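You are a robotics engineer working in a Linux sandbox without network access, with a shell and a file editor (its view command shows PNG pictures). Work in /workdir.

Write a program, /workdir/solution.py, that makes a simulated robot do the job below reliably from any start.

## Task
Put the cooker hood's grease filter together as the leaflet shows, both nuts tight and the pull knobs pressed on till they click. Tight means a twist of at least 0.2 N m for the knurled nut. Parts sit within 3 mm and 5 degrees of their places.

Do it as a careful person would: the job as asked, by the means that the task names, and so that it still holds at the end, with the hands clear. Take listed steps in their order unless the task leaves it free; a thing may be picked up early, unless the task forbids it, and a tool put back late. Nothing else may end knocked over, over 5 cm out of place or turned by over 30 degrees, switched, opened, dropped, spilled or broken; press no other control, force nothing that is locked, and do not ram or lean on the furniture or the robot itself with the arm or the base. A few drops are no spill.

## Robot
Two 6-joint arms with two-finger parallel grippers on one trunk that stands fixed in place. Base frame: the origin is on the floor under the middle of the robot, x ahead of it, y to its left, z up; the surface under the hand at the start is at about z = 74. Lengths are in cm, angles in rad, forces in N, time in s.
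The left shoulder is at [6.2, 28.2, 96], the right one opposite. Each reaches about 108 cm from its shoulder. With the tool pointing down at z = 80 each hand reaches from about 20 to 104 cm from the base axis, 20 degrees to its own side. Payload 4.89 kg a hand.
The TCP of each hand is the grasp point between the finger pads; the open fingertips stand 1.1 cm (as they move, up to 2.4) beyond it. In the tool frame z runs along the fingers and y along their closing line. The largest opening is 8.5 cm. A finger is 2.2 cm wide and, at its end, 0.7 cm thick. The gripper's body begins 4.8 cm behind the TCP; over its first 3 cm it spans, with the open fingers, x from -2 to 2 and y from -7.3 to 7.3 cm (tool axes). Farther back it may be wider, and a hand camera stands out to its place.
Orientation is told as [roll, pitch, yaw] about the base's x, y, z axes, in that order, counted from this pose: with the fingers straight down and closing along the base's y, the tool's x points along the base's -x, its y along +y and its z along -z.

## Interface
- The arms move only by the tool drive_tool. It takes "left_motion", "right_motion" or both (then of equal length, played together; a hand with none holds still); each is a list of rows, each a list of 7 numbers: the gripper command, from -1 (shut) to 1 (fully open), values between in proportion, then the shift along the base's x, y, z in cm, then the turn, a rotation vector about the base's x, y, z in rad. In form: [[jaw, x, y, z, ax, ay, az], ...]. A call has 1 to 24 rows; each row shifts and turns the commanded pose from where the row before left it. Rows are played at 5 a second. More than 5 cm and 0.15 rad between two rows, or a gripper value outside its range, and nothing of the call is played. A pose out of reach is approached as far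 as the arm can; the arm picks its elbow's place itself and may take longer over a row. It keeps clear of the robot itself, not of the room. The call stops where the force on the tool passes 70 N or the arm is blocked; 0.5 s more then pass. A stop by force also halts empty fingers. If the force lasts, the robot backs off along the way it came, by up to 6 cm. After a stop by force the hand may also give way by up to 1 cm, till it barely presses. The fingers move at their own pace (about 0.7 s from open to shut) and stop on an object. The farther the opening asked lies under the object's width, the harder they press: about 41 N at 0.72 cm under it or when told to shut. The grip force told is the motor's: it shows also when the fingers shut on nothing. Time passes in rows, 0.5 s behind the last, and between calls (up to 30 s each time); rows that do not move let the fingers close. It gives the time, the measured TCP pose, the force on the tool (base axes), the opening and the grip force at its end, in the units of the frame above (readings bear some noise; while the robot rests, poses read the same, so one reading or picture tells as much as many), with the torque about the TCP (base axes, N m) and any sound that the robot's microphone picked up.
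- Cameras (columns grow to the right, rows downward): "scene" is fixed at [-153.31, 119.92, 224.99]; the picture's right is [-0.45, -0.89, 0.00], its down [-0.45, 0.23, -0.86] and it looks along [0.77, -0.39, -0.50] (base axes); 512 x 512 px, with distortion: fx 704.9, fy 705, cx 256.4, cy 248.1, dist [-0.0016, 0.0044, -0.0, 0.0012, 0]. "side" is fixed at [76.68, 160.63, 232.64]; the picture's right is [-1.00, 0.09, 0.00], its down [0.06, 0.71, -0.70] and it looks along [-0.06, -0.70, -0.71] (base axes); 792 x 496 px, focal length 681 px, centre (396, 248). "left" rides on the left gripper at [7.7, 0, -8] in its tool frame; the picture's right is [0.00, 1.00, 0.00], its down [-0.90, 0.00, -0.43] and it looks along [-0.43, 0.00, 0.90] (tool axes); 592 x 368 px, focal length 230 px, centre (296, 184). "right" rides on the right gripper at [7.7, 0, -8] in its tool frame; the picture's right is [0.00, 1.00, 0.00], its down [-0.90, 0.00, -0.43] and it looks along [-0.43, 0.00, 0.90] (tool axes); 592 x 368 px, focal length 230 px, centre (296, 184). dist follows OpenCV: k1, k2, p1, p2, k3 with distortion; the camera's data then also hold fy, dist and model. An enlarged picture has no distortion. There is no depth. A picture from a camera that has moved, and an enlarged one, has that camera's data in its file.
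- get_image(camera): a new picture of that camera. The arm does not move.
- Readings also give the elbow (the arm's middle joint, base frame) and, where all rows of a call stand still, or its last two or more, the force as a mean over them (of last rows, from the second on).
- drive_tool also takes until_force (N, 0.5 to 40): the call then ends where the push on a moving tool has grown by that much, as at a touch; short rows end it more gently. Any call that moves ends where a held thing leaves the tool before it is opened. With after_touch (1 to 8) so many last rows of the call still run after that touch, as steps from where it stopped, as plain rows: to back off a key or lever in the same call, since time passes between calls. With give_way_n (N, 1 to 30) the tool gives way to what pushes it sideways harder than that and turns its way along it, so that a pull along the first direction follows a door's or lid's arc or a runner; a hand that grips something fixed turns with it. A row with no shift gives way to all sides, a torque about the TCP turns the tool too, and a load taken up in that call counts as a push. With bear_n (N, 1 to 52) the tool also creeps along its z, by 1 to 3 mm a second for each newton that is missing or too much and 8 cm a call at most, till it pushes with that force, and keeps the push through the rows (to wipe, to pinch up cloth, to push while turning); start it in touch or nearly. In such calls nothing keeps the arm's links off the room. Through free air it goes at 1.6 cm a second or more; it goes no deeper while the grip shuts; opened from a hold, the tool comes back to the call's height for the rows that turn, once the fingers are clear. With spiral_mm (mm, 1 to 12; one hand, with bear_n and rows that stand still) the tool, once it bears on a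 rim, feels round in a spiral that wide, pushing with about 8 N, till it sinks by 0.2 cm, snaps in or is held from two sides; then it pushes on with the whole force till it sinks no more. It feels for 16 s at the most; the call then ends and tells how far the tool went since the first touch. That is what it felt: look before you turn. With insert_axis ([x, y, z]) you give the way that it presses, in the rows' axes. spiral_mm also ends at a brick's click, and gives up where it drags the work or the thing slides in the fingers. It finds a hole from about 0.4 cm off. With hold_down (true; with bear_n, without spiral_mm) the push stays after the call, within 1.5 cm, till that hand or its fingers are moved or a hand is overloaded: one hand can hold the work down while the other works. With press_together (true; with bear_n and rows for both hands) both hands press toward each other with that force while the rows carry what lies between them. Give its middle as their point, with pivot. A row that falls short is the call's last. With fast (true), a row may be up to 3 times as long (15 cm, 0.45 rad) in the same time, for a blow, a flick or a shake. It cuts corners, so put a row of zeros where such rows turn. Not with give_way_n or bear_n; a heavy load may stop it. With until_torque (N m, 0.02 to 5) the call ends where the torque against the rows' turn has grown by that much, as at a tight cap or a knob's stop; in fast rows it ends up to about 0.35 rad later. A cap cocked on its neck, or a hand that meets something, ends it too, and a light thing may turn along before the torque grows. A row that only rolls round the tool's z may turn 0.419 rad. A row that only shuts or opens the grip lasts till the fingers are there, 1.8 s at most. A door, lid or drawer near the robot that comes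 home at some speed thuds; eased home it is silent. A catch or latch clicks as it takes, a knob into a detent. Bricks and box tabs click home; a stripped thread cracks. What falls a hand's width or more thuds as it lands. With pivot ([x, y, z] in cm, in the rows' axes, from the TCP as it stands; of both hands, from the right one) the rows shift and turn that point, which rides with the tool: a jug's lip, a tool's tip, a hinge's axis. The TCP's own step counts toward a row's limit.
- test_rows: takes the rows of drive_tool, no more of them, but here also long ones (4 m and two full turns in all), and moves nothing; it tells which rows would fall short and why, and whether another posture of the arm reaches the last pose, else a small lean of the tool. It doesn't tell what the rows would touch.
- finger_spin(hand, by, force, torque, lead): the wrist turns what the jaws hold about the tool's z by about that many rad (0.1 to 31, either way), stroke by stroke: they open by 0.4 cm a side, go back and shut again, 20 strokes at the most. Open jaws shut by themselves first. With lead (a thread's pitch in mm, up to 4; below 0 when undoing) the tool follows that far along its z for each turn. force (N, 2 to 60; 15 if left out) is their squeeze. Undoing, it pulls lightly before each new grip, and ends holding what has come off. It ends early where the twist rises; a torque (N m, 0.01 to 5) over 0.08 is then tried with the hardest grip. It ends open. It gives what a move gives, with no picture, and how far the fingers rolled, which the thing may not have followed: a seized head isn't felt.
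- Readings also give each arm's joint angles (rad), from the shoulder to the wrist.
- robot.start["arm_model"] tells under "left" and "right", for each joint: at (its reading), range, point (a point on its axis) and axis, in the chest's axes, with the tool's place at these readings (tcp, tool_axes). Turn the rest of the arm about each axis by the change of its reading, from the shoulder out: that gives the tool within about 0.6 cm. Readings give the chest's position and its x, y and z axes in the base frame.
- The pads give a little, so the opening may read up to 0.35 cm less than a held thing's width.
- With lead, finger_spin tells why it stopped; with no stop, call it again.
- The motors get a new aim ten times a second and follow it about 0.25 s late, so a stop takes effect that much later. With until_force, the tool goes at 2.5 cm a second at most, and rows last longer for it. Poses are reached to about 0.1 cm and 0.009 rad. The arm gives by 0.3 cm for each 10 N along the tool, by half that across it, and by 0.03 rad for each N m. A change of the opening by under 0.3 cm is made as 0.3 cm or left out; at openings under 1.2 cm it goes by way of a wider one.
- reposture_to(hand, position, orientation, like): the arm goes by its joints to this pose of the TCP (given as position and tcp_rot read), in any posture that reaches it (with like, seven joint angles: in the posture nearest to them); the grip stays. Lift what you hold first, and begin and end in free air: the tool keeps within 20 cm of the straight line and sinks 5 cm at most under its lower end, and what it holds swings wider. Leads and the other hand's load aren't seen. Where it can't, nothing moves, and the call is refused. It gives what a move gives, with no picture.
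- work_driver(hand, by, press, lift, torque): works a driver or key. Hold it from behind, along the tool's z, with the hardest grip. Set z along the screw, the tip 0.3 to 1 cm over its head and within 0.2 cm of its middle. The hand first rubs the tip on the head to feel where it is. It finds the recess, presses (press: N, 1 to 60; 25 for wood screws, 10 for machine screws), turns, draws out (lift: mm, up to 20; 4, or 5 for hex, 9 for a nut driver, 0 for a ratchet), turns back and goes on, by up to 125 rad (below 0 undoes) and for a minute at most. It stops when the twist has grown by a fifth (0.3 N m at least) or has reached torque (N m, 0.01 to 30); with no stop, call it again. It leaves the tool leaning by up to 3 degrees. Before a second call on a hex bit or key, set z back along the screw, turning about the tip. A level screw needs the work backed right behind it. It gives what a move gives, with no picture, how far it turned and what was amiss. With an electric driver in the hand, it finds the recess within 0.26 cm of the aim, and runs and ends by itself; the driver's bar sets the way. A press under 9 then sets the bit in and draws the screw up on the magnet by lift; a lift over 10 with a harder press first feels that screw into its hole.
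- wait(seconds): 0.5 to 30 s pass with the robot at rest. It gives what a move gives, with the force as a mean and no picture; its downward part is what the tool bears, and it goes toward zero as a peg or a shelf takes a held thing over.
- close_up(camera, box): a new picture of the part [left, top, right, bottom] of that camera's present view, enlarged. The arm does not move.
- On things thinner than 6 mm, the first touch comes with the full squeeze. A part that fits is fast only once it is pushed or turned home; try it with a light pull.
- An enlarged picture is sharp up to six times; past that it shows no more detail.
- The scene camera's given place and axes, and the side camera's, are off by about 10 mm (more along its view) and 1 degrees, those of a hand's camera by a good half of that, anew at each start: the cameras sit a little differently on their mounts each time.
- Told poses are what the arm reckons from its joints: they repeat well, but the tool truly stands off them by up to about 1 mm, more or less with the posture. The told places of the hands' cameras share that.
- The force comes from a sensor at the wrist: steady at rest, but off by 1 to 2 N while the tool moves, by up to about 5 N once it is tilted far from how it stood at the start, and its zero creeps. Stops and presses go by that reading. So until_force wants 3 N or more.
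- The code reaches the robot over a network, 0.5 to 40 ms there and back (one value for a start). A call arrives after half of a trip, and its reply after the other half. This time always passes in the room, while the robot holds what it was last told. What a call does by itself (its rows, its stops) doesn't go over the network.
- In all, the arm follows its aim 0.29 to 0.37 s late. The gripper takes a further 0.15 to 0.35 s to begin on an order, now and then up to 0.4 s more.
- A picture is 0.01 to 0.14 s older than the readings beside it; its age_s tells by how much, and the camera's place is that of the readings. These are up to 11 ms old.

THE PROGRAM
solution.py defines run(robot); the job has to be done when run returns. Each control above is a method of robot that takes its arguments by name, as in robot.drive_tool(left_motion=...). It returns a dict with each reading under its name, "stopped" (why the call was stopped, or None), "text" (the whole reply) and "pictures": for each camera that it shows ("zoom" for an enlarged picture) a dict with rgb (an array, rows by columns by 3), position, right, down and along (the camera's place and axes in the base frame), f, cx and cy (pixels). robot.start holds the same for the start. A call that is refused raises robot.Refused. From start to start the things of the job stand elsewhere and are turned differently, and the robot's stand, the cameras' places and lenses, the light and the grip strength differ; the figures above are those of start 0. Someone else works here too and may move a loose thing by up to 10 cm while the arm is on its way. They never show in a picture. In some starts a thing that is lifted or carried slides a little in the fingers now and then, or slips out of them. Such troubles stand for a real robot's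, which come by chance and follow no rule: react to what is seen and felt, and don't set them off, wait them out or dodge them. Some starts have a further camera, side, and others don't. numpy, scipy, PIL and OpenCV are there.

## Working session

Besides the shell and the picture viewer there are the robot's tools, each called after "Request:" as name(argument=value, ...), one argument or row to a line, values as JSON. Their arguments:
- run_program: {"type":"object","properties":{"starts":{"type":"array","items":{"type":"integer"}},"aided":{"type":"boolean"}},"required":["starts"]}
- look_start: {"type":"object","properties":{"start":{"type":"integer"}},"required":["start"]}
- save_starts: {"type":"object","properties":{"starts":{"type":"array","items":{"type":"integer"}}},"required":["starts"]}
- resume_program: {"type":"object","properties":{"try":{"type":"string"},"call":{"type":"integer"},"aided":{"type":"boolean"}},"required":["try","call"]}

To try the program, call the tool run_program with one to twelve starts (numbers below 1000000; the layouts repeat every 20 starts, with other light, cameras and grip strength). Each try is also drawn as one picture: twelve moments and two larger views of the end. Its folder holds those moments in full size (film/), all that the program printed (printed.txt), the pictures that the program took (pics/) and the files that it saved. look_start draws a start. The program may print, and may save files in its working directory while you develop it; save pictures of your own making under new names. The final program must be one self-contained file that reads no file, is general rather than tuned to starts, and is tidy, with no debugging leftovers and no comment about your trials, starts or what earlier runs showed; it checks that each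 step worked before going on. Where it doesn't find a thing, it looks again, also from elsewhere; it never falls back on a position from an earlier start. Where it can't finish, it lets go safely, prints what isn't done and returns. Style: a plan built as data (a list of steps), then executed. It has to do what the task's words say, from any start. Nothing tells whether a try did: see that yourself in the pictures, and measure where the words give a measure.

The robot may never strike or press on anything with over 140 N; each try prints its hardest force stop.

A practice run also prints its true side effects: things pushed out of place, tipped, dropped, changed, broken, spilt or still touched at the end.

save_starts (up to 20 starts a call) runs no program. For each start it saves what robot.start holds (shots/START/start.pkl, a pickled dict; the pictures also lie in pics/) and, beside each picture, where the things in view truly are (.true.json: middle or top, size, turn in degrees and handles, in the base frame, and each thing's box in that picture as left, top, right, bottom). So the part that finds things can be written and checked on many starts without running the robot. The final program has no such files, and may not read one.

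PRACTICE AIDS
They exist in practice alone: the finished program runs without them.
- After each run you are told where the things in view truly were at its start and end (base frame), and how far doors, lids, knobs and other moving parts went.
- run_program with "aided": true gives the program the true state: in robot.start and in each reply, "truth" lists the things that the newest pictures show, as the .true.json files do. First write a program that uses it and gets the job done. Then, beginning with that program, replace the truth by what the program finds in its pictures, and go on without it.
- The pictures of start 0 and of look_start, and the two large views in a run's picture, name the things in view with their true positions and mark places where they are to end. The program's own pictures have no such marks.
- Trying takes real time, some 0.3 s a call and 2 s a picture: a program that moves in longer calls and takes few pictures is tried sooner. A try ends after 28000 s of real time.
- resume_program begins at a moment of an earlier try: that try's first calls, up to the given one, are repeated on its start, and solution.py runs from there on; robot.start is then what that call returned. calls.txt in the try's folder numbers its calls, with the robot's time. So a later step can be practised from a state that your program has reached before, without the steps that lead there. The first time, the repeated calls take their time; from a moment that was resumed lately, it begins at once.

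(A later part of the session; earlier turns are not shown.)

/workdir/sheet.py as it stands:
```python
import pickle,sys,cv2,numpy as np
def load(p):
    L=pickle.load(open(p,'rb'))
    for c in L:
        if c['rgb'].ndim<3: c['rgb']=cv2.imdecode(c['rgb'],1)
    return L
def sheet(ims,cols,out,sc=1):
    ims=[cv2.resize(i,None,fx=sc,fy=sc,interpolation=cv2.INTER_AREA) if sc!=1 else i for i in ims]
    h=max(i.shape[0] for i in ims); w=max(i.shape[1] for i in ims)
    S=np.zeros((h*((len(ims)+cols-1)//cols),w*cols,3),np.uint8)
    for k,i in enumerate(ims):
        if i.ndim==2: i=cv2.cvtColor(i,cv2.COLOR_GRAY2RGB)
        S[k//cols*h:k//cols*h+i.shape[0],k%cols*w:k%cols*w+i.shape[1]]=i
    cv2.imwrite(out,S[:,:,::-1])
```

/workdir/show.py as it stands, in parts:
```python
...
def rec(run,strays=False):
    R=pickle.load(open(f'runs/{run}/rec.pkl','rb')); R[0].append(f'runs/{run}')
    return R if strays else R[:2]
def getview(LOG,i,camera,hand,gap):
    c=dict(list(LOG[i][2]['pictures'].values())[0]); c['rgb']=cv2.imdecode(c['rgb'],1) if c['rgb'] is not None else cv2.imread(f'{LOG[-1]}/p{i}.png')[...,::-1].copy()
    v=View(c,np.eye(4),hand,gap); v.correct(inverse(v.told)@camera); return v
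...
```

```bash
cd /workdir && sed -n 290,540p src/d_job.py; cat hook.py; cat show.py; cat devlib.py
```

```text
        kind, grip = step.kind, plain_grip(step.kind, step.shift)
        turns = np.arange(0, 2 * np.pi, np.pi / (6 if kind.round else 1))
        for part in parts:
            for hand in self.nearest_hands(part, self.frame @ step.seat):
                x, y, z, _, _, yaw = numbers(part)
                z = hand.table if self.lies_ready(kind, part) else z
                grasps = [pose(x, y, z, yaw=yaw + turn) @ inverse(grip) for turn in turns]
                for grasp in sorted(grasps, key=lambda at: abs(numbers(at)[5])):
                    opening = abs(numbers(grasp)[5]) < 2.5 and self.opening(hand, part, grasp, kind.width)
                    if opening:
                        self.use(hand)
                        goal = self.goal(step, grip, grasp)
                        if hand.reaches(raised(grasp, 7), grasp, raised(goal, 5), goal):
                            self.pick(hand, kind, part, grasp, grip, opening)
                            return hand
        return None

    def rearrange(self, kind, part):
        """Take a part as it lies and put it on the bare table, as nearly upright as can be."""
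        grips = leaning_grips(kind, part)
        for hand in self.nearest_hands(part):
            self.use(hand)
            options = ((grip, width, self.opening(hand, part, part @ inverse(grip), width))
                       for grip, width in grips)
            for grip, width, opening in itertools.islice((one for one in options if one[2]), 150):
                grasp = part @ inverse(grip)
                if hand.reaches(raised(grasp, 7), grasp):
                    hand.open_to(opening)
                    self.travel(hand, grasp @ pose(z=4.0))
                    if hand.feel(grasp, stride=0.3):
                        raise Trouble(f"the fingers met something on the way to the {kind.name}")
                    self.close_on(hand, kind, part, grip, width)
                    hand.move(raised(hand.pose, 3.0), stride=0.6)
                    centre = self.set_down(hand)
                    if not self.examine(kind, centre):
                        raise Trouble(f"the {kind.name} is not where it was put")
                    return
        raise Trouble(f"the {kind.name} cannot be gripped as it lies")

    def spots(self, hand, standing):
        """Poses for the held part on the bare table, first those that both hands reach best."""
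        kind, low, high = hand.holding, self.ground.min_bound, self.ground.max_bound
        margin = 1.2 if tilt(standing) < 0.15 else 3.0
        places = sorted(itertools.product(*map(np.arange, low, high, (2.0, 2.0))),
                        key=lambda xy: max(norm(xy - other.shoulder) for other in self.hands))
        for xy, yaw in itertools.product(places, (0.0, 0.8, -0.8, -hand.side * np.pi / 2, hand.side * np.pi / 2)):
            at = pose(*xy, hand.table, yaw=yaw) @ standing
            fallen = pose(*xy, hand.table, yaw=np.arctan2(at[1, 0], at[0, 0]))
            rim = placed(fallen, [(x * (kind.length / 2 + margin), y * (kind.width / 2 + margin), 0)
                                  for x in (-1, 1) for y in (-1, 1)])
            if (self.ground.find_simplex(rim[:, :2]).min() >= 0
                    and not covers(FRAME, self.frame, fallen[:3, 3])
                    and room([(kind.shape, fallen)], self.obstacles()) > margin
                    and room(hand_bodies(fallen @ inverse(plain_grip(kind, 0)), kind.width + 1.6)
                             + hand_bodies(at @ inverse(hand.grip), hand.gap + 1.0), self.obstacles()) > 1.2):
                yield at

    def set_down(self, hand):
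        """Put the held part on the bare table; returns about where its middle is then."""
        kind, tried = hand.holding, []
        for at in itertools.islice(self.spots(hand, stance(kind, hand.grip, hand.gap)), 150):
            target = at @ inverse(hand.grip)
            if all(distance(at, other) > 8 for other in tried) and hand.reaches(raised(target, 7), target):
                self.travel(hand, raised(target, 3.5))
                hand.feel(raised(target, -0.5))
                if hand.pose[2, 3] < target[2, 3] + 0.8:
                    self.release(hand, 1.0)
                    return np.r_[placed(at, kind.middle)[:2], hand.table + 1.0]
                tried.append(at)
        raise Trouble(f"there is no room to lay the {kind.name} down")

    # ---- putting it in

    def goal(self, step, grip, near):
        """The hand's pose with the part on its seat."""
        poses = [self.frame @ step.seat @ pose(yaw=turn) @ inverse(grip) for turn in (0, np.pi)]
        return min(poses, key=lambda at: abs(numbers(at)[5] - 0.1 * numbers(near)[5]))

    def look_at_load(self, hand):
        """Pictures of the held part's near end and of what lies below it."""
        kind = hand.holding
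        nearest = max(-kind.length / 2, -9.0 - hand.grip[0, 3])
        return hand.look_closely(placed(hand.pose @ hand.grip, [
            (x, y, z) for x in (nearest - 1, min(nearest + 6, kind.length / 2 + 1))
            for y in (-2.5, 2.5) for z in (-2.0, kind.top)]))

    def measure_grip(self, hand):
        """See how the part sits in the fingers now, and the frame below it."""
        kind, views = hand.holding, self.look_at_load(hand)
        held, support = fit(views, kind.shape, hand.pose @ hand.grip,
                            (0.7, 0, 0.7, 0, 0 if kind.round else 0.12, 0),
                            (0, 0.1, 0, 0.01, 0.02, 0 if kind.round else 0.01))
        if support < 0.25:
            raise Trouble(f"the {kind.name} is not seen in the fingers")
        hand.grip = inverse(hand.pose) @ held
        if not self.locate_frame(hand, views, [(kind.shape, held)]):
            raise Trouble("the frame is not where it was")

    def insert(self, hand, step):
        """Line the held part up over its seat, both as seen by the same camera, and lower it."""
        kind = step.kind

        def over(height, x=0.0):
            return raised(self.goal(step, hand.grip, hand.pose) @ pose(x=x), height - step.seat[2, 3])

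        def is_in():
            height = (hand.pose @ hand.grip)[2, 3] - self.frame[2, 3]
            return height < (step.gate - 0.6 if kind.round else step.seat[2, 3] + 0.3)

        for dither in (0.0, 0.0, 0.07, -0.07, 0.14, -0.14):
            self.travel(hand, over(CARRY, -4.0))
            self.measure_grip(hand)
            self.travel(hand, over(step.gate + 0.5))
            self.locate_frame(hand, self.look_at_load(hand), [(kind.shape, hand.pose @ hand.grip)])
            hand.settle(over(step.gate + 0.5, dither))
            above = hand.aim
            below = raised(above, step.seat[2, 3] - step.gate - 1.0)
            touched = hand.feel(below, stride=0.15)
            if kind.round and not is_in():
                touched = hand.feel(below, stride=0.1, force=7.0)
            if kind.round and not is_in():
                hand.play(hand.still(5), bear_n=10.0, spiral_mm=3.0)
            if touched and is_in():
                return
            hand.move(raised(above, 0.8), stride=1.0)
        raise Trouble(f"the {kind.name} does not go in")

    def release(self, hand, slack=0.4):
        kind, hand.holding = hand.holding, None
        hand.open_to(min(hand.gap, kind.width) + slack)
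        hand.move(hand.pose @ pose(z=4.5), stride=0.8)

    def screw_tight(self, hand):
        for _ in range(6):
            hand.call("finger_spin", hand=hand.name, by=31.0, lead=1.0, torque=TIGHT)
            if "torque asked" in hand.reading["text"]:
                break
        text = hand.reading["text"]
        self.release(hand, 1.0)
        if "torque asked" not in text:
            raise Trouble("the nut does not come tight")

    def press_home(self, hand):
        """Let go of the knob and press on its top with the closed fingertips."""
        top = hand.pose @ hand.grip @ pose(z=KNOB_TOP + fingertip(0))
        self.release(hand)
        hand.open_to(0)
        for _ in range(3):
            hand.move(pose(*top[:2, 3], top[2, 3] + 0.6, yaw=numbers(hand.pose)[5]), stride=1.0)
            hand.play(hand.still(20), bear_n=52.0)
            hand.move(raised(hand.pose, 4.5), stride=0.8)
            if "snap" in hand.heard or "click" in hand.heard:
                return
        raise Trouble("the knob does not click")

    def check(self, hand, step):
        """See from the side that the part lies on its seat."""
        kind = step.kind
        hand.open_to(8.5)
        aside = 0.0 if kind.round or kind is BAR else 7.0 * hand.side
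        hand.move(self.frame @ pose(-2.0, step.seat[1, 3] + aside, 13.0))
        views = hand.look_closely(placed(self.frame @ step.seat, kind.shape.extent))
        self.locate_frame(hand, views, [(kind.shape, self.frame @ step.seat)])
        seat = self.frame @ step.seat
        at, support = fit(views, kind.shape, seat, (0, 0, 0.8, 0, 0 if kind.round else 1 / kind.length, 0),
                          blockers=self.assembled())
        off = norm(placed(at, kind.shape.points) - placed(seat, kind.shape.points), axis=1).max()
        if support < 0.3 or off > 0.4:
            raise Trouble(f"the {kind.name} does not lie on its seat")

    def perform(self, step):
        """Do one step of the plan, after putting right any part that lies askew."""
        for _ in range(6):
            parts = sorted((at for kind, at in self.loose if kind is step.kind),
                           key=lambda at: distance(at, self.frame))
            seated = [at for at in parts if self.sits_in(step, at)]
            askew = [(kind, at) for kind, at in self.loose
                     if not self.lies_ready(kind, at) and not any(at is one for one in seated)]
            if askew:
                self.rearrange(*askew[0])
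                continue
            if not parts:
                raise Trouble(f"no {step.kind.name} is in sight")
            if seated and not step.kind.round:
                self.loose = [(kind, at) for kind, at in self.loose if at is not seated[0]]
                return
            hand = self.fetch(step, seated or parts)
            if hand is None and seated:
                raise Trouble(f"the {step.kind.name} cannot be gripped again")
            if hand is None:
                self.rearrange(step.kind, parts[0])
                continue
            if not seated:
                self.insert(hand, step)
            getattr(self, step.finish)(hand)
            self.check(hand, step)
            return
        raise Trouble(f"no {step.kind.name} can be brought to its place")

    def let_go(self):
        """Free the hands without dropping anything."""
        for hand in self.hands:
            if hand.holding:
                try:
                    self.set_down(hand)
                except Trouble as trouble:
                    print(trouble)
            if hand.holding:
                hand.feel(raised(hand.pose, hand.table - lowest(hand.holding.shape, hand.pose @ hand.grip) - 0.5))
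                self.release(hand)
            if hand.jaw < -0.9:
                hand.open_to(hand.gap + 1.0)
            self.rise(hand, 12)

    def withdraw(self):
        self.let_go()
        for hand in self.hands:
            self.park(hand)


def persist(robot, name, action, recover):
    """Try an action several times, recovering in between; returns whether it worked."""
    for attempt in range(ATTEMPTS):
        try:
            if attempt:
                recover()
            action()
            return True
        except (Trouble, robot.Refused) as trouble:
            print(f"{name}: {trouble}")
    return False


def run(robot):
    job = Job(robot, make_plan())
    if persist(robot, "survey", job.survey, job.let_go):
        for step in job.plan:
            if not persist(robot, step.name, lambda: job.perform(step), job.take_stock):
                break
            job.done.append(step)
    persist(robot, "withdrawing", job.withdraw, job.let_go)
    left = [step.name for step in job.plan if step not in job.done]
    print("Not done: " + ", ".join(left) if left else "The filter is assembled.")


# ======== DEV HOOK ========
import pickle as _pk, traceback as _tb, sys as _sys, time as _time, builtins as _bi, resource as _res
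_CFG=__CFG__
_LOG=[]; _F=open("dev.txt","w"); _N=[0]; _JOB=[]
def _w(*a): _F.write(" ".join(str(x) for x in a)+"\n"); _F.flush()
def _r(a,n=2): return np.round(np.asarray(a,float),n).tolist()
def print(*a):
    _w("PRINT",*a)
    if not _CFG.get("quiet") or "Not done" in a[0] or "assembled" in a[0] or "Traceback" in a[0] or "File" in a[0]: _bi.print(*a)
class _Rec:
    def __init__(s,robot):
        s._r=robot; s.start=robot.start; s.Refused=robot.Refused; _LOG.append(("start",{},s._pack(robot.start)))
        s._rng=np.random.default_rng(int(robot.start["pictures"]["scene"]["rgb"].sum()) if "scene" in robot.start.get("pictures",{}) else int(robot.start["t"]*10)); s._drop=None; s._last=-9; s._count=0
    def _pack(s,r):
        r=dict(r); P={}
        for k,c in r.get("pictures",{}).items():
            if k not in("scene","side"):
                cv2.imwrite("p%d.png"%len(_LOG),c["rgb"][...,::-1]); P[k]=dict(c,rgb=None)
        r["pictures"]=P; return r
    def _inject(s,k,who):
        """dev only: let go of a carried part to practise the recovery"""
        h="left" if "left_motion" in k else "right"; hand=_JOB[0].hands[h=="right"]; rows=k[h+"_motion"]
        if "close_on" in who:
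            s._drop=None; p=_CFG.get("drop",0); step=len(_JOB[0].done)
            if "pick" in who and s._last!=step and s._rng.random()<(p[_JOB[0].plan[step].kind.name] if isinstance(p,dict) else p):
                s._drop=s._rng.choice([0,1,2,3,4],p=_CFG.get("modes",[.35,.25,.15,.1,.15])); s._seen=0
        if s._drop is None or not hand.holding or "insert" not in who: return None
        mode=s._drop; s._seen+=1
        if mode in(0,1,4) and s._seen==1: at=int(s._rng.integers(2,max(3,len(rows)-2))) if mode!=1 else len(rows)-1
        elif mode==2 and s._seen==2: at=int(s._rng.integers(0,len(rows)))
        elif mode==3 and "feel" in who: at=0
        else: return None
        s._drop=None; s._last=len(_JOB[0].done); jaw=(hand.gap+1.2)/4.25-1
        new=[list(r) for r in rows[:at+3]]
        for r in new[at:]: r[0]=jaw
        if mode==4:
            ax=np.zeros(3); ax[int(s._rng.integers(2)) if hand.holding.round else 0]=s._rng.choice([-1,1])*0.14; ax=(hand.pose[:3,:3]@ax).tolist()
            up=[[-1,0,0,2.5,*ax]]+[[-1,0,0,0,*ax]]*int(s._rng.integers(2,6))
            s._r.drive_tool(**{h+"_motion":[list(r) for r in rows[:at]]}); new=up+[[jaw,0,0,0,0,0,0]]*4
        s._r.drive_tool(**{h+"_motion":new[:24]})
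        r=dict(s._r.drive_tool(**{h+"_motion":[[jaw,0,0,1.5,0,0,0]]*2+[[-1,0,0,0,0,0,0]]*4})); r["stopped"]="INJECTED the held thing left the tool"
        _w("DROP mode",mode,"row",at,"of",len(rows)); return r
    def __getattr__(s,name):
        def call(**k):
            f=_sys._getframe(1); who=[]
            while f and len(who)<7: who.append(f.f_code.co_name); f=f.f_back
            r=(name=="drive_tool" and _JOB and s._inject(k,who)) or getattr(s._r,name)(**k)
            _LOG.append((name,k,s._pack(r))); _N[0]=len(_LOG)-1
            for c in r.get("pictures",{}).values(): c["id"]=_N[0]
            h=k.get("hand") or ("left" if "left_motion" in k else "right")
            if name=="test_rows": _w(_N[0],"test",h,r["text"][:90])
            elif name not in("get_image","close_up"):
                extra={a:b for a,b in r.items() if not a.startswith(("left","right","chest","stopped","head")) and a not in("text","pictures","truth","t","stopped")}
                _w(_N[0],"t=%.0f"%r["t"],"<".join(who[1:5]),h[0],_r(r[h+"_position"]),_r(r[h+"_tcp_rot"],3),"gap",r[h+"_finger_gap"],"F",r[h+"_ft_force"],"M",r[h+"_moment"],(r["stopped"] or "")[:110],extra or "","")
            return r
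        return call
_View=View
class View(_View):
    def __init__(s,p,*a): _View.__init__(s,p,*a); s.id=p.get("id")
_KINDS={k.name:k for k in list(globals().values()) if isinstance(k,Kind)}
_nm=lambda sh:[k.name for k in _KINDS.values() if k.shape is sh][0]
_vs=lambda views:[(v.id,v.camera,v.hand,v.gap) for v in views]
_fit=fit; _FITS=[]; _STRAYS=[]
def fit(views,shape,start,spans,slack=(0,)*6,blockers=()):
    at,sup=_fit(views,shape,start,spans,slack,blockers); who=_sys._getframe(1).f_code.co_name
    if who not in("find","pinpoint"):
        _FITS.append((who,_nm(shape),_vs(views),start,at,sup,spans,slack,[(_nm(a),b) for a,b in blockers]))
        _w("   fit#%d"%(len(_FITS)-1),who,_nm(shape),"sup %.2f"%sup,"d",_r(numbers(inverse(start)@at),3),"at",_r(numbers(at),3))
    return at,sup
def _wrap(name):
    orig=getattr(Stray,name)
    def new(s,*a):
        t=_time.process_time(); r=orig(s,*a); _STRAYS.append((name,s.kind.name,_vs(s.views),[(_nm(x),b) for x,b in s.known],a,r))
        _w("STRAY#%d"%(len(_STRAYS)-1),name,s.kind.name,len(s.views),"views %.0fs"%(_time.process_time()-t),[_r(x,1) for x in r[:3]] if name=="places" else (None if r is None else _r(numbers(r))),[(round(x[0],3),round(x[1],2)) for x in s.results[::4]] if name!="places" else "")
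        _save(); return r
    setattr(Stray,name,new)
_wrap("places"); _wrap("pinpoint")
_cal=calibrate
def calibrate(*a):
    r=_cal(*a); _w("CAL",_r(numbers(r[0]),3),_r(numbers(r[1]),3),r[2]); return r
_find=find
def find(v,k,*a):
    r=_find(v,k,*a); _w("FIND",k.name,[_r(numbers(x)[[0,1,5]]) for x in r]); return r
_perform=Job.perform; _init=Job.__init__
def _dump(job,step): _w("STEP",step.name,"call",_N[0],"mem",_res.getrusage(0).ru_maxrss//1000,"cpu %.0f"%_time.process_time()); return _perform(job,step)
def _new(job,*a): _init(job,*a); _JOB.append(job)
Job.perform=_dump; Job.__init__=_new
def _save(): _pk.dump((_LOG,_FITS,_STRAYS),open("rec.pkl","wb"))
_run=run
def run(robot):
    try: _run(_Rec(robot))
    except Exception: print(_tb.format_exc()[-1200:])
    finally: _save()
"""show.py run fitnumbers... : overlay of recorded fits"""
from devlib import *
KINDS={k.name:k for k in vars(M).values() if isinstance(k,Kind)}
def rec(run,strays=False):
    R=pickle.load(open(f'runs/{run}/rec.pkl','rb')); R[0].append(f'runs/{run}')
    return R if strays else R[:2]
def getview(LOG,i,camera,hand,gap):
    c=dict(list(LOG[i][2]['pictures'].values())[0]); c['rgb']=cv2.imdecode(c['rgb'],1) if c['rgb'] is not None else cv2.imread(f'{LOG[-1]}/p{i}.png')[...,::-1].copy()
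    v=View(c,np.eye(4),hand,gap); v.correct(inverse(v.told)@camera); return v
def getfit(LOG,f):
    who,nm,vs,start,at,sup,spans,slack,bl=f
    return [getview(LOG,*v) for v in vs],KINDS[nm].shape,start,spans,slack,[(KINDS[a].shape,b) for a,b in bl]
if __name__=='__main__':
    LOG,FITS=rec(sys.argv[1]); ims=[]
    for a in sys.argv[2:]:
        n=int(a.rstrip('rwz')); V,shape,start,spans,slack,bl=getfit(LOG,FITS[n])
        if 'z' in a: V=V[-1:]
        if 'w' in a: V=V[:1]
        for v in V: ims.append(v.rgb.astype(np.uint8) if 'r' in a else draw(v,[(shape,FITS[n][4])],blockers=bl))
    sheet(ims,min(3,len(ims)) if len(ims)!=4 else 2,'tmp/a.png')
import pickle,sys,cv2,numpy as np,glob,time
from sheet import load,sheet
import types
M=types.ModuleType('M'); sys.modules['M']=M
exec(compile(''.join(open(f).read() for f in sorted(glob.glob('/workdir/src/[a-z]_*.py'))),'main','exec'),M.__dict__)
from M import *
np.set_printoptions(precision=3,suppress=True,linewidth=160)
def mkview(c,corr=np.eye(4)): return View(c,corr,pose(*c['tcp'],*c['rot']),c['gap'])
NAMES={'filter frame':FRAME,'grease trough':TROUGH,'baffle':BAFFLE,'clamp bar':BAR,'knurled nut':NUT,'pull knob':KNOB}
def truth(things):
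    out=[]
    for t in things:
        k=NAMES.get(t['name'])
        if k: out.append((k,pose(*t['centre'][:2],74,yaw=np.radians(t['yaw']+(0 if k is BAR else 90)))))
    return out
def draw(view,items,sc=1,blockers=(),mask=True):
    im=cv2.resize(view.rgb.astype(np.uint8),None,fx=sc,fy=sc,interpolation=cv2.INTER_CUBIC)
    if mask:
        m=cv2.resize(view.open,None,fx=sc,fy=sc,interpolation=cv2.INTER_NEAREST); e=m-cv2.erode(m,np.ones((3,3))); im[e>0]=(0,128,255)
    for shape,at,*col in items:
        P=placed(at,shape.points); ok=np.ones(len(P),bool)
        for o,w in [(shape,at)]+[b for b in blockers if b[1] is not at]:
            ok&=~o.hides(placed(inverse(w),P),placed(inverse(w),view.camera[:3,3]))
        for u,v in ((view.project(P[ok])[0]+0.5)*sc).astype(int):
            if 0<=u<im.shape[1] and 0<=v<im.shape[0]: im[v,u]=col[0] if col else (0,255,0)
    return im
STARTS=(2,3,6,7,9,12,14,15,17,18)
def data(s): return load(f'runs/007_start{s}/log.pkl'),truth(pickle.load(open(f'runs/007_start{s}/things.pkl','rb')))
```

```bash
cd /workdir && for s in 6 7; do echo "=== $s"; grep -E "^(DROP|STRAY|PRINT|STEP)" runs/016_start$s/dev.txt | cut -c1-190 | tail -32; done
```

```text
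=== 6
STRAY#36 pinpoint knob 6 views 6s [54.97, 0.17, 74.01, 0.0, 0.01, 2.62] [(np.float64(0.25), np.float64(0.63)), (np.float64(0.251), np.float64(0.63)), (np.float64(0.053), np.float64(0.09))]
STEP knob at +6 call 2166 mem 369 cpu 608
PRINT knob at +6: the knob does not lie on its seat
STRAY#37 places knob 16 views 22s [[71.1, 12.0, 79.7], [113.3, -33.8, 78.3], [112.5, -43.1, 78.9]] 
STRAY#38 pinpoint knob 6 views 6s [71.05, 11.9, 77.55, 0.01, 0.0, -1.73] [(np.float64(0.266), np.float64(0.44)), (np.float64(0.268), np.float64(0.44)), (np.float64(0.064), np.float64(0.18))]
STEP knob at +6 call 2279 mem 371 cpu 644
PRINT knob at +6: the knob does not click
STRAY#39 places knob 16 views 23s [[71.1, 12.1, 79.6], [112.0, -41.3, 79.3], [44.8, 51.4, 78.4]] 
STRAY#40 pinpoint knob 6 views 7s [71.06, 11.89, 77.58, 0.01, -0.0, -1.55] [(np.float64(0.264), np.float64(0.49)), (np.float64(0.266), np.float64(0.49)), (np.float64(0.067), np.float64(0.19)
STEP knob at +6 call 2384 mem 372 cpu 680
PRINT knob at +6: the knob does not click
STRAY#41 places knob 16 views 23s [[71.1, 12.0, 79.6], [111.6, -41.3, 79.5], [113.5, -34.6, 78.0]] 
STRAY#42 pinpoint knob 6 views 7s [71.08, 11.89, 77.56, 0.0, -0.0, -0.01] [(np.float64(0.275), np.float64(0.56)), (np.float64(0.276), np.float64(0.56)), (np.float64(0.062), np.float64(0.19))
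STEP knob at +6 call 2489 mem 372 cpu 716
PRINT knob at +6: the knob does not click
STRAY#43 places knob 16 views 24s [[71.1, 12.0, 79.6], [115.4, -34.4, 76.7], [45.1, 52.3, 77.7]] 
STRAY#44 pinpoint knob 6 views 6s [71.1, 11.9, 77.56, 0.0, 0.0, -1.56] [(np.float64(0.291), np.float64(0.53)), (np.float64(0.282), np.float64(0.53)), (np.float64(0.07), np.float64(0.19))]
STEP knob at +6 call 2594 mem 373 cpu 753
PRINT knob at +6: the knob does not click
STRAY#45 places knob 16 views 25s [[71.1, 12.0, 79.7], [112.8, -41.5, 77.6], [45.3, 53.2, 77.4]] 
STRAY#46 pinpoint knob 6 views 6s [71.12, 11.9, 77.56, 0.0, 0.0, -1.59] [(np.float64(0.288), np.float64(0.55)), (np.float64(0.288), np.float64(0.55)), (np.float64(0.068), np.float64(0.18))]
STEP knob at +6 call 2699 mem 376 cpu 791
PRINT knob at +6: the knob does not click
STRAY#47 places knob 16 views 26s [[71.2, 12.0, 79.7], [111.4, -42.2, 78.1], [112.4, -48.4, 77.7]] 
STRAY#48 pinpoint knob 6 views 7s [71.16, 11.88, 77.56, -0.0, -0.01, 0.68] [(np.float64(0.268), np.float64(0.52)), (np.float64(0.26), np.float64(0.52)), (np.float64(0.074), np.float64(0.2))]
STEP knob at +6 call 2804 mem 376 cpu 831
PRINT knob at +6: the knob does not click
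STRAY#49 places knob 16 views 24s [[71.2, 12.1, 79.6], [113.4, -34.5, 78.2], [112.9, -41.4, 78.6]] 
STRAY#50 pinpoint knob 6 views 7s [71.16, 11.88, 77.58, 0.01, -0.01, -0.23] [(np.float64(0.289), np.float64(0.53)), (np.float64(0.289), np.float64(0.53)), (np.float64(0.062), np.float64(0.18
STEP knob at +6 call 2909 mem 377 cpu 868
PRINT knob at +6: the knob does not click
PRINT Not done: knob at +6
=== 7
STRAY#25 pinpoint baffle 6 views 7s [56.66, -4.13, 73.97, 0.02, 0.0, 1.57] [(np.float64(0.255), np.float64(0.63)), (np.float64(0.254), np.float64(0.63)), (np.float64(0.117), np.float64(0.16)
STRAY#26 places baffle 16 views 26s [[102.5, 80.8, 75.0], [92.0, 76.1, 74.6], [47.0, -6.5, 72.0]] 
STRAY#27 pinpoint baffle 3 views 4s None [(np.float64(0.065), np.float64(0.05)), (np.float64(0.058), np.float64(0.12)), (np.float64(0.022), np.float64(0.08))]
STRAY#28 pinpoint baffle 6 views 8s None [(np.float64(-0.008), np.float64(0.02)), (np.float64(-0.004), np.float64(0.04)), (np.float64(-0.008), np.float64(0.05))]
STEP baffle at -8 call 1529 mem 356 cpu 538
PRINT baffle at -8: the baffle is not seen in the fingers
STRAY#29 places baffle 16 views 23s [[56.7, -4.1, 74.7]] 
STRAY#30 pinpoint baffle 6 views 7s [56.69, -4.07, 74.0, 0.02, -0.0, 1.57] [(np.float64(0.255), np.float64(0.57)), (np.float64(0.256), np.float64(0.57)), (np.float64(0.105), np.float64(0.12)
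STRAY#31 places baffle 16 views 23s [[47.0, 9.5, 71.8], [106.1, 75.7, 74.9], [47.3, 15.1, 71.9]] 
STRAY#32 pinpoint baffle 6 views 8s None [(np.float64(0.013), np.float64(0.02)), (np.float64(0.001), np.float64(0.06)), (np.float64(-0.009), np.float64(0.04))]
STRAY#33 pinpoint baffle 6 views 8s None [(np.float64(0.014), np.float64(0.06)), (np.float64(0.002), np.float64(0.07)), (np.float64(-0.003), np.float64(0.1))]
STEP baffle at -8 call 1696 mem 357 cpu 619
PRINT baffle at -8: the baffle is not seen in the fingers
STRAY#34 places baffle 16 views 25s [[56.6, -4.2, 74.7]] 
STRAY#35 pinpoint baffle 6 views 6s [56.65, -4.14, 73.99, 0.02, -0.0, 1.57] [(np.float64(0.259), np.float64(0.6)), (np.float64(0.259), np.float64(0.6)), (np.float64(0.132), np.float64(0.32))
STRAY#36 places baffle 16 views 23s [[104.0, 75.6, 75.0], [92.7, 76.2, 74.6]] 
STRAY#37 pinpoint baffle 2 views 2s None [(np.float64(0.087), np.float64(0.09)), (np.float64(0.076), np.float64(0.07)), (np.float64(0.089), np.float64(0.05))]
STEP baffle at -8 call 1832 mem 373 cpu 688
PRINT baffle at -8: the baffle does not go in
STRAY#38 places baffle 16 views 25s [[56.6, -4.1, 74.7]] 
STRAY#39 pinpoint baffle 6 views 7s [56.62, -4.14, 73.99, -0.02, -0.0, -1.58] [(np.float64(0.261), np.float64(0.62)), (np.float64(0.261), np.float64(0.62)), (np.float64(0.119), np.float64(0.
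STRAY#40 places baffle 16 views 25s [[92.0, 75.8, 74.7], [100.8, 76.1, 74.6], [108.0, 75.0, 75.4]] 
STRAY#41 pinpoint baffle 3 views 4s None [(np.float64(0.078), np.float64(0.16)), (np.float64(0.076), np.float64(0.17)), (np.float64(0.061), np.float64(0.08))]
STEP baffle at -8 call 2037 mem 373 cpu 763
PRINT baffle at -8: the baffle is not seen in the fingers
STRAY#42 places baffle 16 views 23s [[56.7, -4.3, 74.6]] 
STRAY#43 pinpoint baffle 6 views 7s [56.68, -4.21, 73.98, -0.02, -0.0, -1.57] [(np.float64(0.256), np.float64(0.62)), (np.float64(0.255), np.float64(0.61)), (np.float64(0.129), np.float64(0.
STRAY#44 places baffle 16 views 22s [[98.0, 85.6, 75.8], [107.8, 75.2, 75.2], [92.0, 76.2, 74.6]] 
STRAY#45 pinpoint baffle 3 views 4s None [(np.float64(0.064), np.float64(0.07)), (np.float64(0.054), np.float64(0.15)), (np.float64(0.047), np.float64(0.13))]
STEP baffle at -8 call 2191 mem 373 cpu 830
PRINT baffle at -8: the baffle is not seen in the fingers
PRINT Not done: baffle at -8, baffle at -4, baffle at +0, baffle at +4, baffle at +8, clamp bar, nut at -13.5, nut at +13.5, knob at -6, knob at +6
```

```bash
cd /workdir && awk '/STEP knob at \+6 call 2166/,/PRINT knob at \+6: the knob does not lie/' runs/016_start6/dev.txt | cut -c1-220 | tail -22; grep -E "fit#.* check" runs/016_start6/dev.txt | cut -c1-150
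```

```text
   fit#309 locate_frame frame sup 0.44 d [-0.101, 0.052, 0.009, 0.0, -0.0, -0.001] at [70.626, 6.043, 73.964, 0.0, -0.0, -0.058]
2180 t=3371 play<move<travel<insert l [71.02, 12.0, 82.56] [0.0, -0.004, -0.056] gap 2.75 F [1.4, -2.1, -1.3] M [0.29, 0.21, 0.02]   
   fit#310 locate_frame frame sup 0.49 d [-0.017, -0.021, 0.045, 0.0, -0.0, 0.0] at [70.608, 6.023, 74.0, 0.0, -0.0, -0.058]
2183 t=3372 play<move<settle<insert l [71.01, 12.01, 82.56] [0.0, -0.002, -0.056] gap 2.75 F [1.6, -2.1, -1.1] M [0.3, 0.22, 0.02]   
2184 t=3374 play<move<settle<insert l [71.01, 12.01, 82.55] [0.0, -0.002, -0.056] gap 2.75 F [1.3, -2.2, -1.1] M [0.32, 0.17, 0.02]   
2185 t=3375 play<move<settle<insert l [70.97, 11.91, 82.52] [0.0, -0.002, -0.056] gap 2.75 F [1.2, -2.0, -1.1] M [0.28, 0.17, 0.02]   
2186 t=3376 play<move<settle<insert l [70.94, 12.06, 82.55] [0.0, -0.002, -0.056] gap 2.75 F [1.3, -2.5, -1.4] M [0.35, 0.18, 0.04]   
2187 t=3378 play<feel<insert<perform l [71.02, 12.01, 81.7] [0.0, -0.004, -0.056] gap 2.75 F [1.7, -2.5, -0.5] M [0.26, 0.13, 0.01] stopped in row 10 (left hand): the force on the tool changed by as much as was asked; th
2188 t=3380 play<feel<insert<perform l [71.01, 11.97, 81.69] [0.003, -0.001, -0.057] gap 2.75 F [2.6, -2.7, -1.0] M [0.2, 0.18, 0.03] stopped in row 6 (left hand): the force on the tool changed by as much as was asked; t
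2189 t=3384 play<insert<perform<_dump l [71.01, 11.96, 81.06] [0.005, 0.0, -0.057] gap 2.75 F [1.8, -3.1, -0.1] M [0.35, 0.22, 0.03] stopped in row 5 (left hand): it sank and bears again, or is held from two sides; the c
2190 t=3386 play<open_to<release<press_home l [71.01, 11.96, 81.06] [0.005, 0.0, -0.057] gap 3.21 F [1.8, -2.2, -1.5] M [0.33, 0.24, 0.03]   
2191 t=3388 play<move<release<press_home l [71.01, 11.93, 85.55] [0.003, 0.0, -0.057] gap 3.21 F [1.3, -1.7, -1.8] M [0.24, 0.16, -0.02]   
2192 t=3390 play<open_to<press_home<perform l [71.01, 11.93, 85.55] [0.003, 0.0, -0.057] gap 0.0 F [1.0, -1.6, -1.9] M [0.23, 0.12, -0.01]   
2193 t=3391 play<move<press_home<perform l [71.01, 11.95, 83.33] [0.005, 0.0, -0.057] gap 0.0 F [1.3, -1.9, -0.9] M [0.28, 0.17, 0.01]   
2194 t=3396 play<press_home<perform<_dump l [71.05, 11.87, 82.71] [0.003, -0.003, -0.057] gap 0.0 F [-10.7, 1.6, 51.9] M [0.41, 0.59, 0.01]  {'heard': 'snap'} 
2195 t=3398 play<move<press_home<perform l [71.03, 11.9, 84.59] [0.003, 0.0, -0.057] gap 0.0 F [1.2, -2.5, -1.8] M [0.37, 0.17, 0.01]   
2196 t=3400 play<move<press_home<perform l [71.03, 11.92, 87.26] [0.003, 0.0, -0.057] gap 0.0 F [1.9, -2.0, -1.9] M [0.32, 0.28, 0.0]   
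2197 t=3402 play<open_to<check<perform l [71.04, 11.92, 87.25] [0.002, -0.005, -0.057] gap 8.53 F [1.5, -1.9, -1.6] M [0.28, 0.21, 0.0]   
2198 t=3403 play<move<check<perform l [69.01, 12.19, 87.01] [0.0, -0.005, -0.057] gap 8.53 F [1.2, -1.6, -1.0] M [0.24, 0.17, 0.01]   
   fit#311 locate_frame frame sup 0.43 d [0.105, 0.03, -0.012, 0.0, -0.0, 0.003] at [70.714, 6.048, 73.943, 0.0, -0.0, -0.055]
   fit#312 check knob sup 0.28 d [0.0, 0.0, 0.065, 0.0, -0.0, 0.0] at [71.044, 12.039, 77.508, 0.0, -0.0, -0.055]
PRINT knob at +6: the knob does not lie on its seat
   fit#61 check trough sup 0.43 d [-0.0, -0.0, 0.067, 0.0, -0.007, 0.0] at [71.266, 15.669, 74.436, 0.0, -0.007, -0.054]
   fit#86 check trough sup 0.35 d [0.0, -0.0, 0.178, 0.0, 0.001, -0.0] at [71.006, 11.812, 74.542, 0.0, 0.001, -0.053]
   fit#125 check trough sup 0.37 d [0.0, 0.0, -0.089, 0.0, -0.012, -0.0] at [70.804, 7.829, 74.297, 0.0, -0.012, -0.053]
   fit#147 check trough sup 0.44 d [0.0, 0.0, 0.04, 0.0, -0.009, 0.0] at [70.582, 3.824, 74.379, 0.0, -0.009, -0.052]
   fit#168 check trough sup 0.33 d [-0.0, 0.0, 0.052, 0.0, 0.003, 0.0] at [70.384, 0.006, 74.41, 0.0, 0.003, -0.052]
   fit#189 check trough sup 0.56 d [0.0, 0.0, 0.011, 0.0, 0.001, 0.0] at [70.114, -3.847, 74.538, 0.0, 0.001, -0.053]
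   fit#209 check baffle sup 0.60 d [-0.0, -0.0, 0.105, 0.0, 0.005, -0.0] at [70.212, -1.852, 75.309, 0.0, 0.005, -0.053]
   fit#216 check baffle sup 0.49 d [-0.0, 0.0, -0.053, 0.0, -0.003, 0.0] at [70.51, 1.989, 75.013, 0.0, -0.003, -0.052]
   fit#255 check baffle sup 0.65 d [0.0, 0.0, -0.034, 0.0, -0.002, -0.0] at [70.741, 5.995, 75.079, 0.0, -0.002, -0.052]
   fit#262 check baffle sup 0.60 d [-0.0, 0.0, 0.121, 0.0, 0.007, -0.0] at [70.836, 10.124, 75.359, 0.0, 0.007, -0.053]
   fit#269 check baffle sup 0.59 d [-0.0, 0.0, 0.084, 0.0, 0.013, 0.0] at [71.042, 14.092, 75.293, 0.0, 0.013, -0.054]
   fit#286 check nut sup 0.78 d [0.0, 0.0, -0.096, 0.0, -0.0, -0.0] at [69.994, -7.352, 77.538, 0.0, -0.0, -0.052]
   fit#293 check nut sup 0.67 d [0.0, 0.0, 0.071, 0.0, -0.0, -0.0] at [71.462, 19.479, 77.564, 0.0, -0.0, -0.051]
   fit#305 check knob sup 0.33 d [0.0, 0.0, 0.021, 0.0, -0.0, 0.0] at [70.387, -0.005, 77.486, 0.0, -0.0, -0.056]
   fit#312 check knob sup 0.28 d [0.0, 0.0, 0.065, 0.0, -0.0, 0.0] at [71.044, 12.039, 77.508, 0.0, -0.0, -0.055]
```

```bash
cd /workdir && grep -nE "^(DROP|PRINT|STEP)|measure_grip (baffle)" runs/016_start7/dev.txt | cut -c1-170 | tail -42 | head -30
```

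```text
760:PRINT trough at -6: the trough slipped out of the fingers
829:STEP trough at -6 call 937 mem 353 cpu 320
884:STEP trough at -10 call 1005 mem 353 cpu 329
896:DROP mode 0 row 9 of 24
898:PRINT trough at -10: the trough slipped out of the fingers
963:STEP trough at -10 call 1098 mem 353 cpu 363
986:STEP baffle at -8 call 1122 mem 353 cpu 364
999:   fit#201 measure_grip baffle sup 0.32 d [0.013, -0.001, -0.048, 0.0, -0.002, -0.003] at [67.086, -0.318, 80.466, 0.002, -0.002, 0.067]
1001:DROP mode 2 row 7 of 8
1003:PRINT baffle at -8: the baffle slipped out of the fingers
1081:STEP baffle at -8 call 1229 mem 354 cpu 394
1093:   fit#215 measure_grip baffle sup 0.21 d [-0.0, -0.029, -0.086, -0.0, -0.001, -0.002] at [67.078, -0.331, 80.436, 0.003, 0.001, 0.075]
1094:PRINT baffle at -8: the baffle is not seen in the fingers
1190:STEP baffle at -8 call 1364 mem 355 cpu 458
1202:   fit#227 measure_grip baffle sup 0.41 d [0.056, -0.047, -0.071, 0.0, -0.007, 0.001] at [67.104, -0.333, 80.452, -0.002, -0.01, 0.079]
1210:   fit#230 measure_grip baffle sup 0.21 d [0.029, 0.018, -0.032, -0.0, 0.0, -0.002] at [66.963, -0.279, 80.49, -0.0, 0.003, 0.074]
1211:PRINT baffle at -8: the baffle is not seen in the fingers
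1316:STEP baffle at -8 call 1529 mem 356 cpu 538
1328:   fit#242 measure_grip baffle sup 0.23 d [0.045, -0.047, -0.107, 0.001, -0.005, -0.002] at [67.066, -0.404, 80.416, -0.001, -0.002, 0.075]
1329:PRINT baffle at -8: the baffle is not seen in the fingers
1439:STEP baffle at -8 call 1696 mem 357 cpu 619
1451:   fit#254 measure_grip baffle sup 0.44 d [-0.064, -0.053, -0.059, 0.0, -0.004, -0.004] at [67.035, -0.385, 80.424, -0.002, -0.004, 0.069]
1460:   fit#257 measure_grip baffle sup 0.20 d [0.012, 0.021, -0.04, -0.0, 0.004, 0.0] at [67.038, -0.386, 80.545, -0.002, 0.012, 0.076]
1461:PRINT baffle at -8: the baffle is not seen in the fingers
1550:STEP baffle at -8 call 1832 mem 373 cpu 688
1562:   fit#269 measure_grip baffle sup 0.46 d [0.046, -0.03, 0.021, 0.0, -0.009, -0.004] at [67.215, -0.467, 80.524, -0.007, -0.009, 0.073]
1570:   fit#272 measure_grip baffle sup 0.47 d [0.012, 0.009, -0.04, -0.001, 0.0, 0.001] at [66.993, -0.277, 80.514, 0.003, 0.008, 0.082]
1582:   fit#275 measure_grip baffle sup 0.47 d [0.004, -0.007, 0.007, -0.0, -0.004, -0.001] at [66.896, -0.406, 80.511, -0.004, 0.002, 0.073]
1591:   fit#278 measure_grip baffle sup 0.47 d [-0.016, -0.032, -0.014, 0.0, 0.0, 0.002] at [66.966, -0.345, 80.577, 0.001, 0.01, 0.072]
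1603:   fit#281 measure_grip baffle sup 0.47 d [0.047, 0.003, 0.03, -0.0, -0.004, -0.001] at [66.893, -0.323, 80.527, -0.004, 0.004, 0.08]
```

```bash
cd /workdir && grep -E "^(DROP|STRAY|PRINT|STEP)" runs/016_start13/dev.txt | sed 's/np.float64//g' | cut -c1-170 | tail -40 | head -16;  grep -E "^(PRINT)" runs/016_start10/dev.txt | cut -c1-150
```

```text
STRAY#45 pinpoint baffle 6 views 6s [63.08, -15.55, 74.08, -0.03, -0.0, -0.0] [((0.224), (0.65)), ((0.225), (0.65)), ((0.119), (0.35))]
STRAY#46 places baffle 16 views 22s [[47.0, 12.7, 72.1], [47.3, -3.9, 73.8], [46.5, 0.1, 80.2]] 
STRAY#47 pinpoint baffle 6 views 7s None [((0.033), (0.06)), ((0.026), (0.06)), ((-0.003), (0.08))]
STRAY#48 pinpoint baffle 6 views 7s None [((0.023), (0.06)), ((-0.008), (0.06)), ((-0.008), (0.06))]
STRAY#49 pinpoint baffle 6 views 7s None [((0.031), (0.02)), ((0.032), (0.05)), ((0.019), (0.05))]
STEP baffle at +0 call 2339 mem 373 cpu 822
PRINT baffle at +0: the baffle does not go in
STRAY#50 places baffle 16 views 24s [[63.3, -15.5, 74.7]] 
STRAY#51 pinpoint baffle 6 views 7s [63.21, -15.56, 74.08, 0.02, 0.0, 3.13] [((0.237), (0.65)), ((0.237), (0.65)), ((0.117), (0.34))]
STRAY#52 places baffle 16 views 23s [[47.4, 7.8, 72.1], [47.4, -1.1, 71.9], [46.9, 12.6, 72.9]] 
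STRAY#53 pinpoint baffle 6 views 8s None [((0.032), (0.08)), ((0.033), (0.08)), ((0.006), (0.04))]
STRAY#54 pinpoint baffle 6 views 8s None [((0.042), (0.04)), ((0.008), (0.1)), ((-0.019), (0.08))]
STRAY#55 pinpoint baffle 6 views 8s None [((0.027), (0.06)), ((0.016), (0.09)), ((0.006), (0.07))]
STEP baffle at +0 call 2574 mem 373 cpu 917
PRINT baffle at +0: the baffle does not go in
STRAY#56 places baffle 16 views 23s [[63.2, -15.6, 74.7]] 
PRINT trough at +10: the trough slipped out of the fingers
PRINT trough at +6: the trough slipped out of the fingers
PRINT trough at +2: the trough slipped out of the fingers
PRINT trough at -10: the trough slipped out of the fingers
PRINT trough at -10: the left hand does not reach so far
PRINT trough at -10: the left hand does not reach so far
PRINT trough at -10: the left hand does not reach so far
PRINT trough at -10: the left hand does not reach so far
PRINT trough at -10: the left hand does not reach so far
PRINT baffle at -8: the baffle slipped out of the fingers
PRINT baffle at -4: the baffle slipped out of the fingers
PRINT baffle at +0: the baffle slipped out of the fingers
PRINT nut at -13.5: the nut slipped out of the fingers
PRINT nut at -13.5: the nut cannot be gripped as it lies
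PRINT nut at -13.5: the nut cannot be gripped as it lies
PRINT nut at -13.5: the nut cannot be gripped as it lies
PRINT nut at -13.5: the nut cannot be gripped as it lies
PRINT nut at -13.5: the nut cannot be gripped as it lies
PRINT nut at +13.5: the nut slipped out of the fingers
PRINT The filter is assembled.
```

```bash
cd /workdir && cat > t10.py <<'EOF'
from show import *
run,n=sys.argv[1],int(sys.argv[2])
LOG,FITS,ST=rec(run,True)
name,kind,vs,known,args,res=ST[n]
V=[getview(LOG,*v) for v in vs]
sel=[int(a) for a in sys.argv[3:]] or range(len(V))
sheet([V[i].rgb.astype(np.uint8) for i in sel],4 if len(sel)>9 else 3 if len(sel)>4 else 2,'tmp/a.png')
EOF
python3 t10.py 016_start7 31; cat sheet.py
```

```text
import pickle,sys,cv2,numpy as np
def load(p):
    L=pickle.load(open(p,'rb'))
    for c in L:
        if c['rgb'].ndim<3: c['rgb']=cv2.imdecode(c['rgb'],1)
    return L
def sheet(ims,cols,out,sc=1):
    ims=[cv2.resize(i,None,fx=sc,fy=sc,interpolation=cv2.INTER_AREA) if sc!=1 else i for i in ims]
    h=max(i.shape[0] for i in ims); w=max(i.shape[1] for i in ims)
    S=np.zeros((h*((len(ims)+cols-1)//cols),w*cols,3),np.uint8)
    for k,i in enumerate(ims):
        if i.ndim==2: i=cv2.cvtColor(i,cv2.COLOR_GRAY2RGB)
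        S[k//cols*h:k//cols*h+i.shape[0],k%cols*w:k%cols*w+i.shape[1]]=i
    cv2.imwrite(out,S[:,:,::-1])
```

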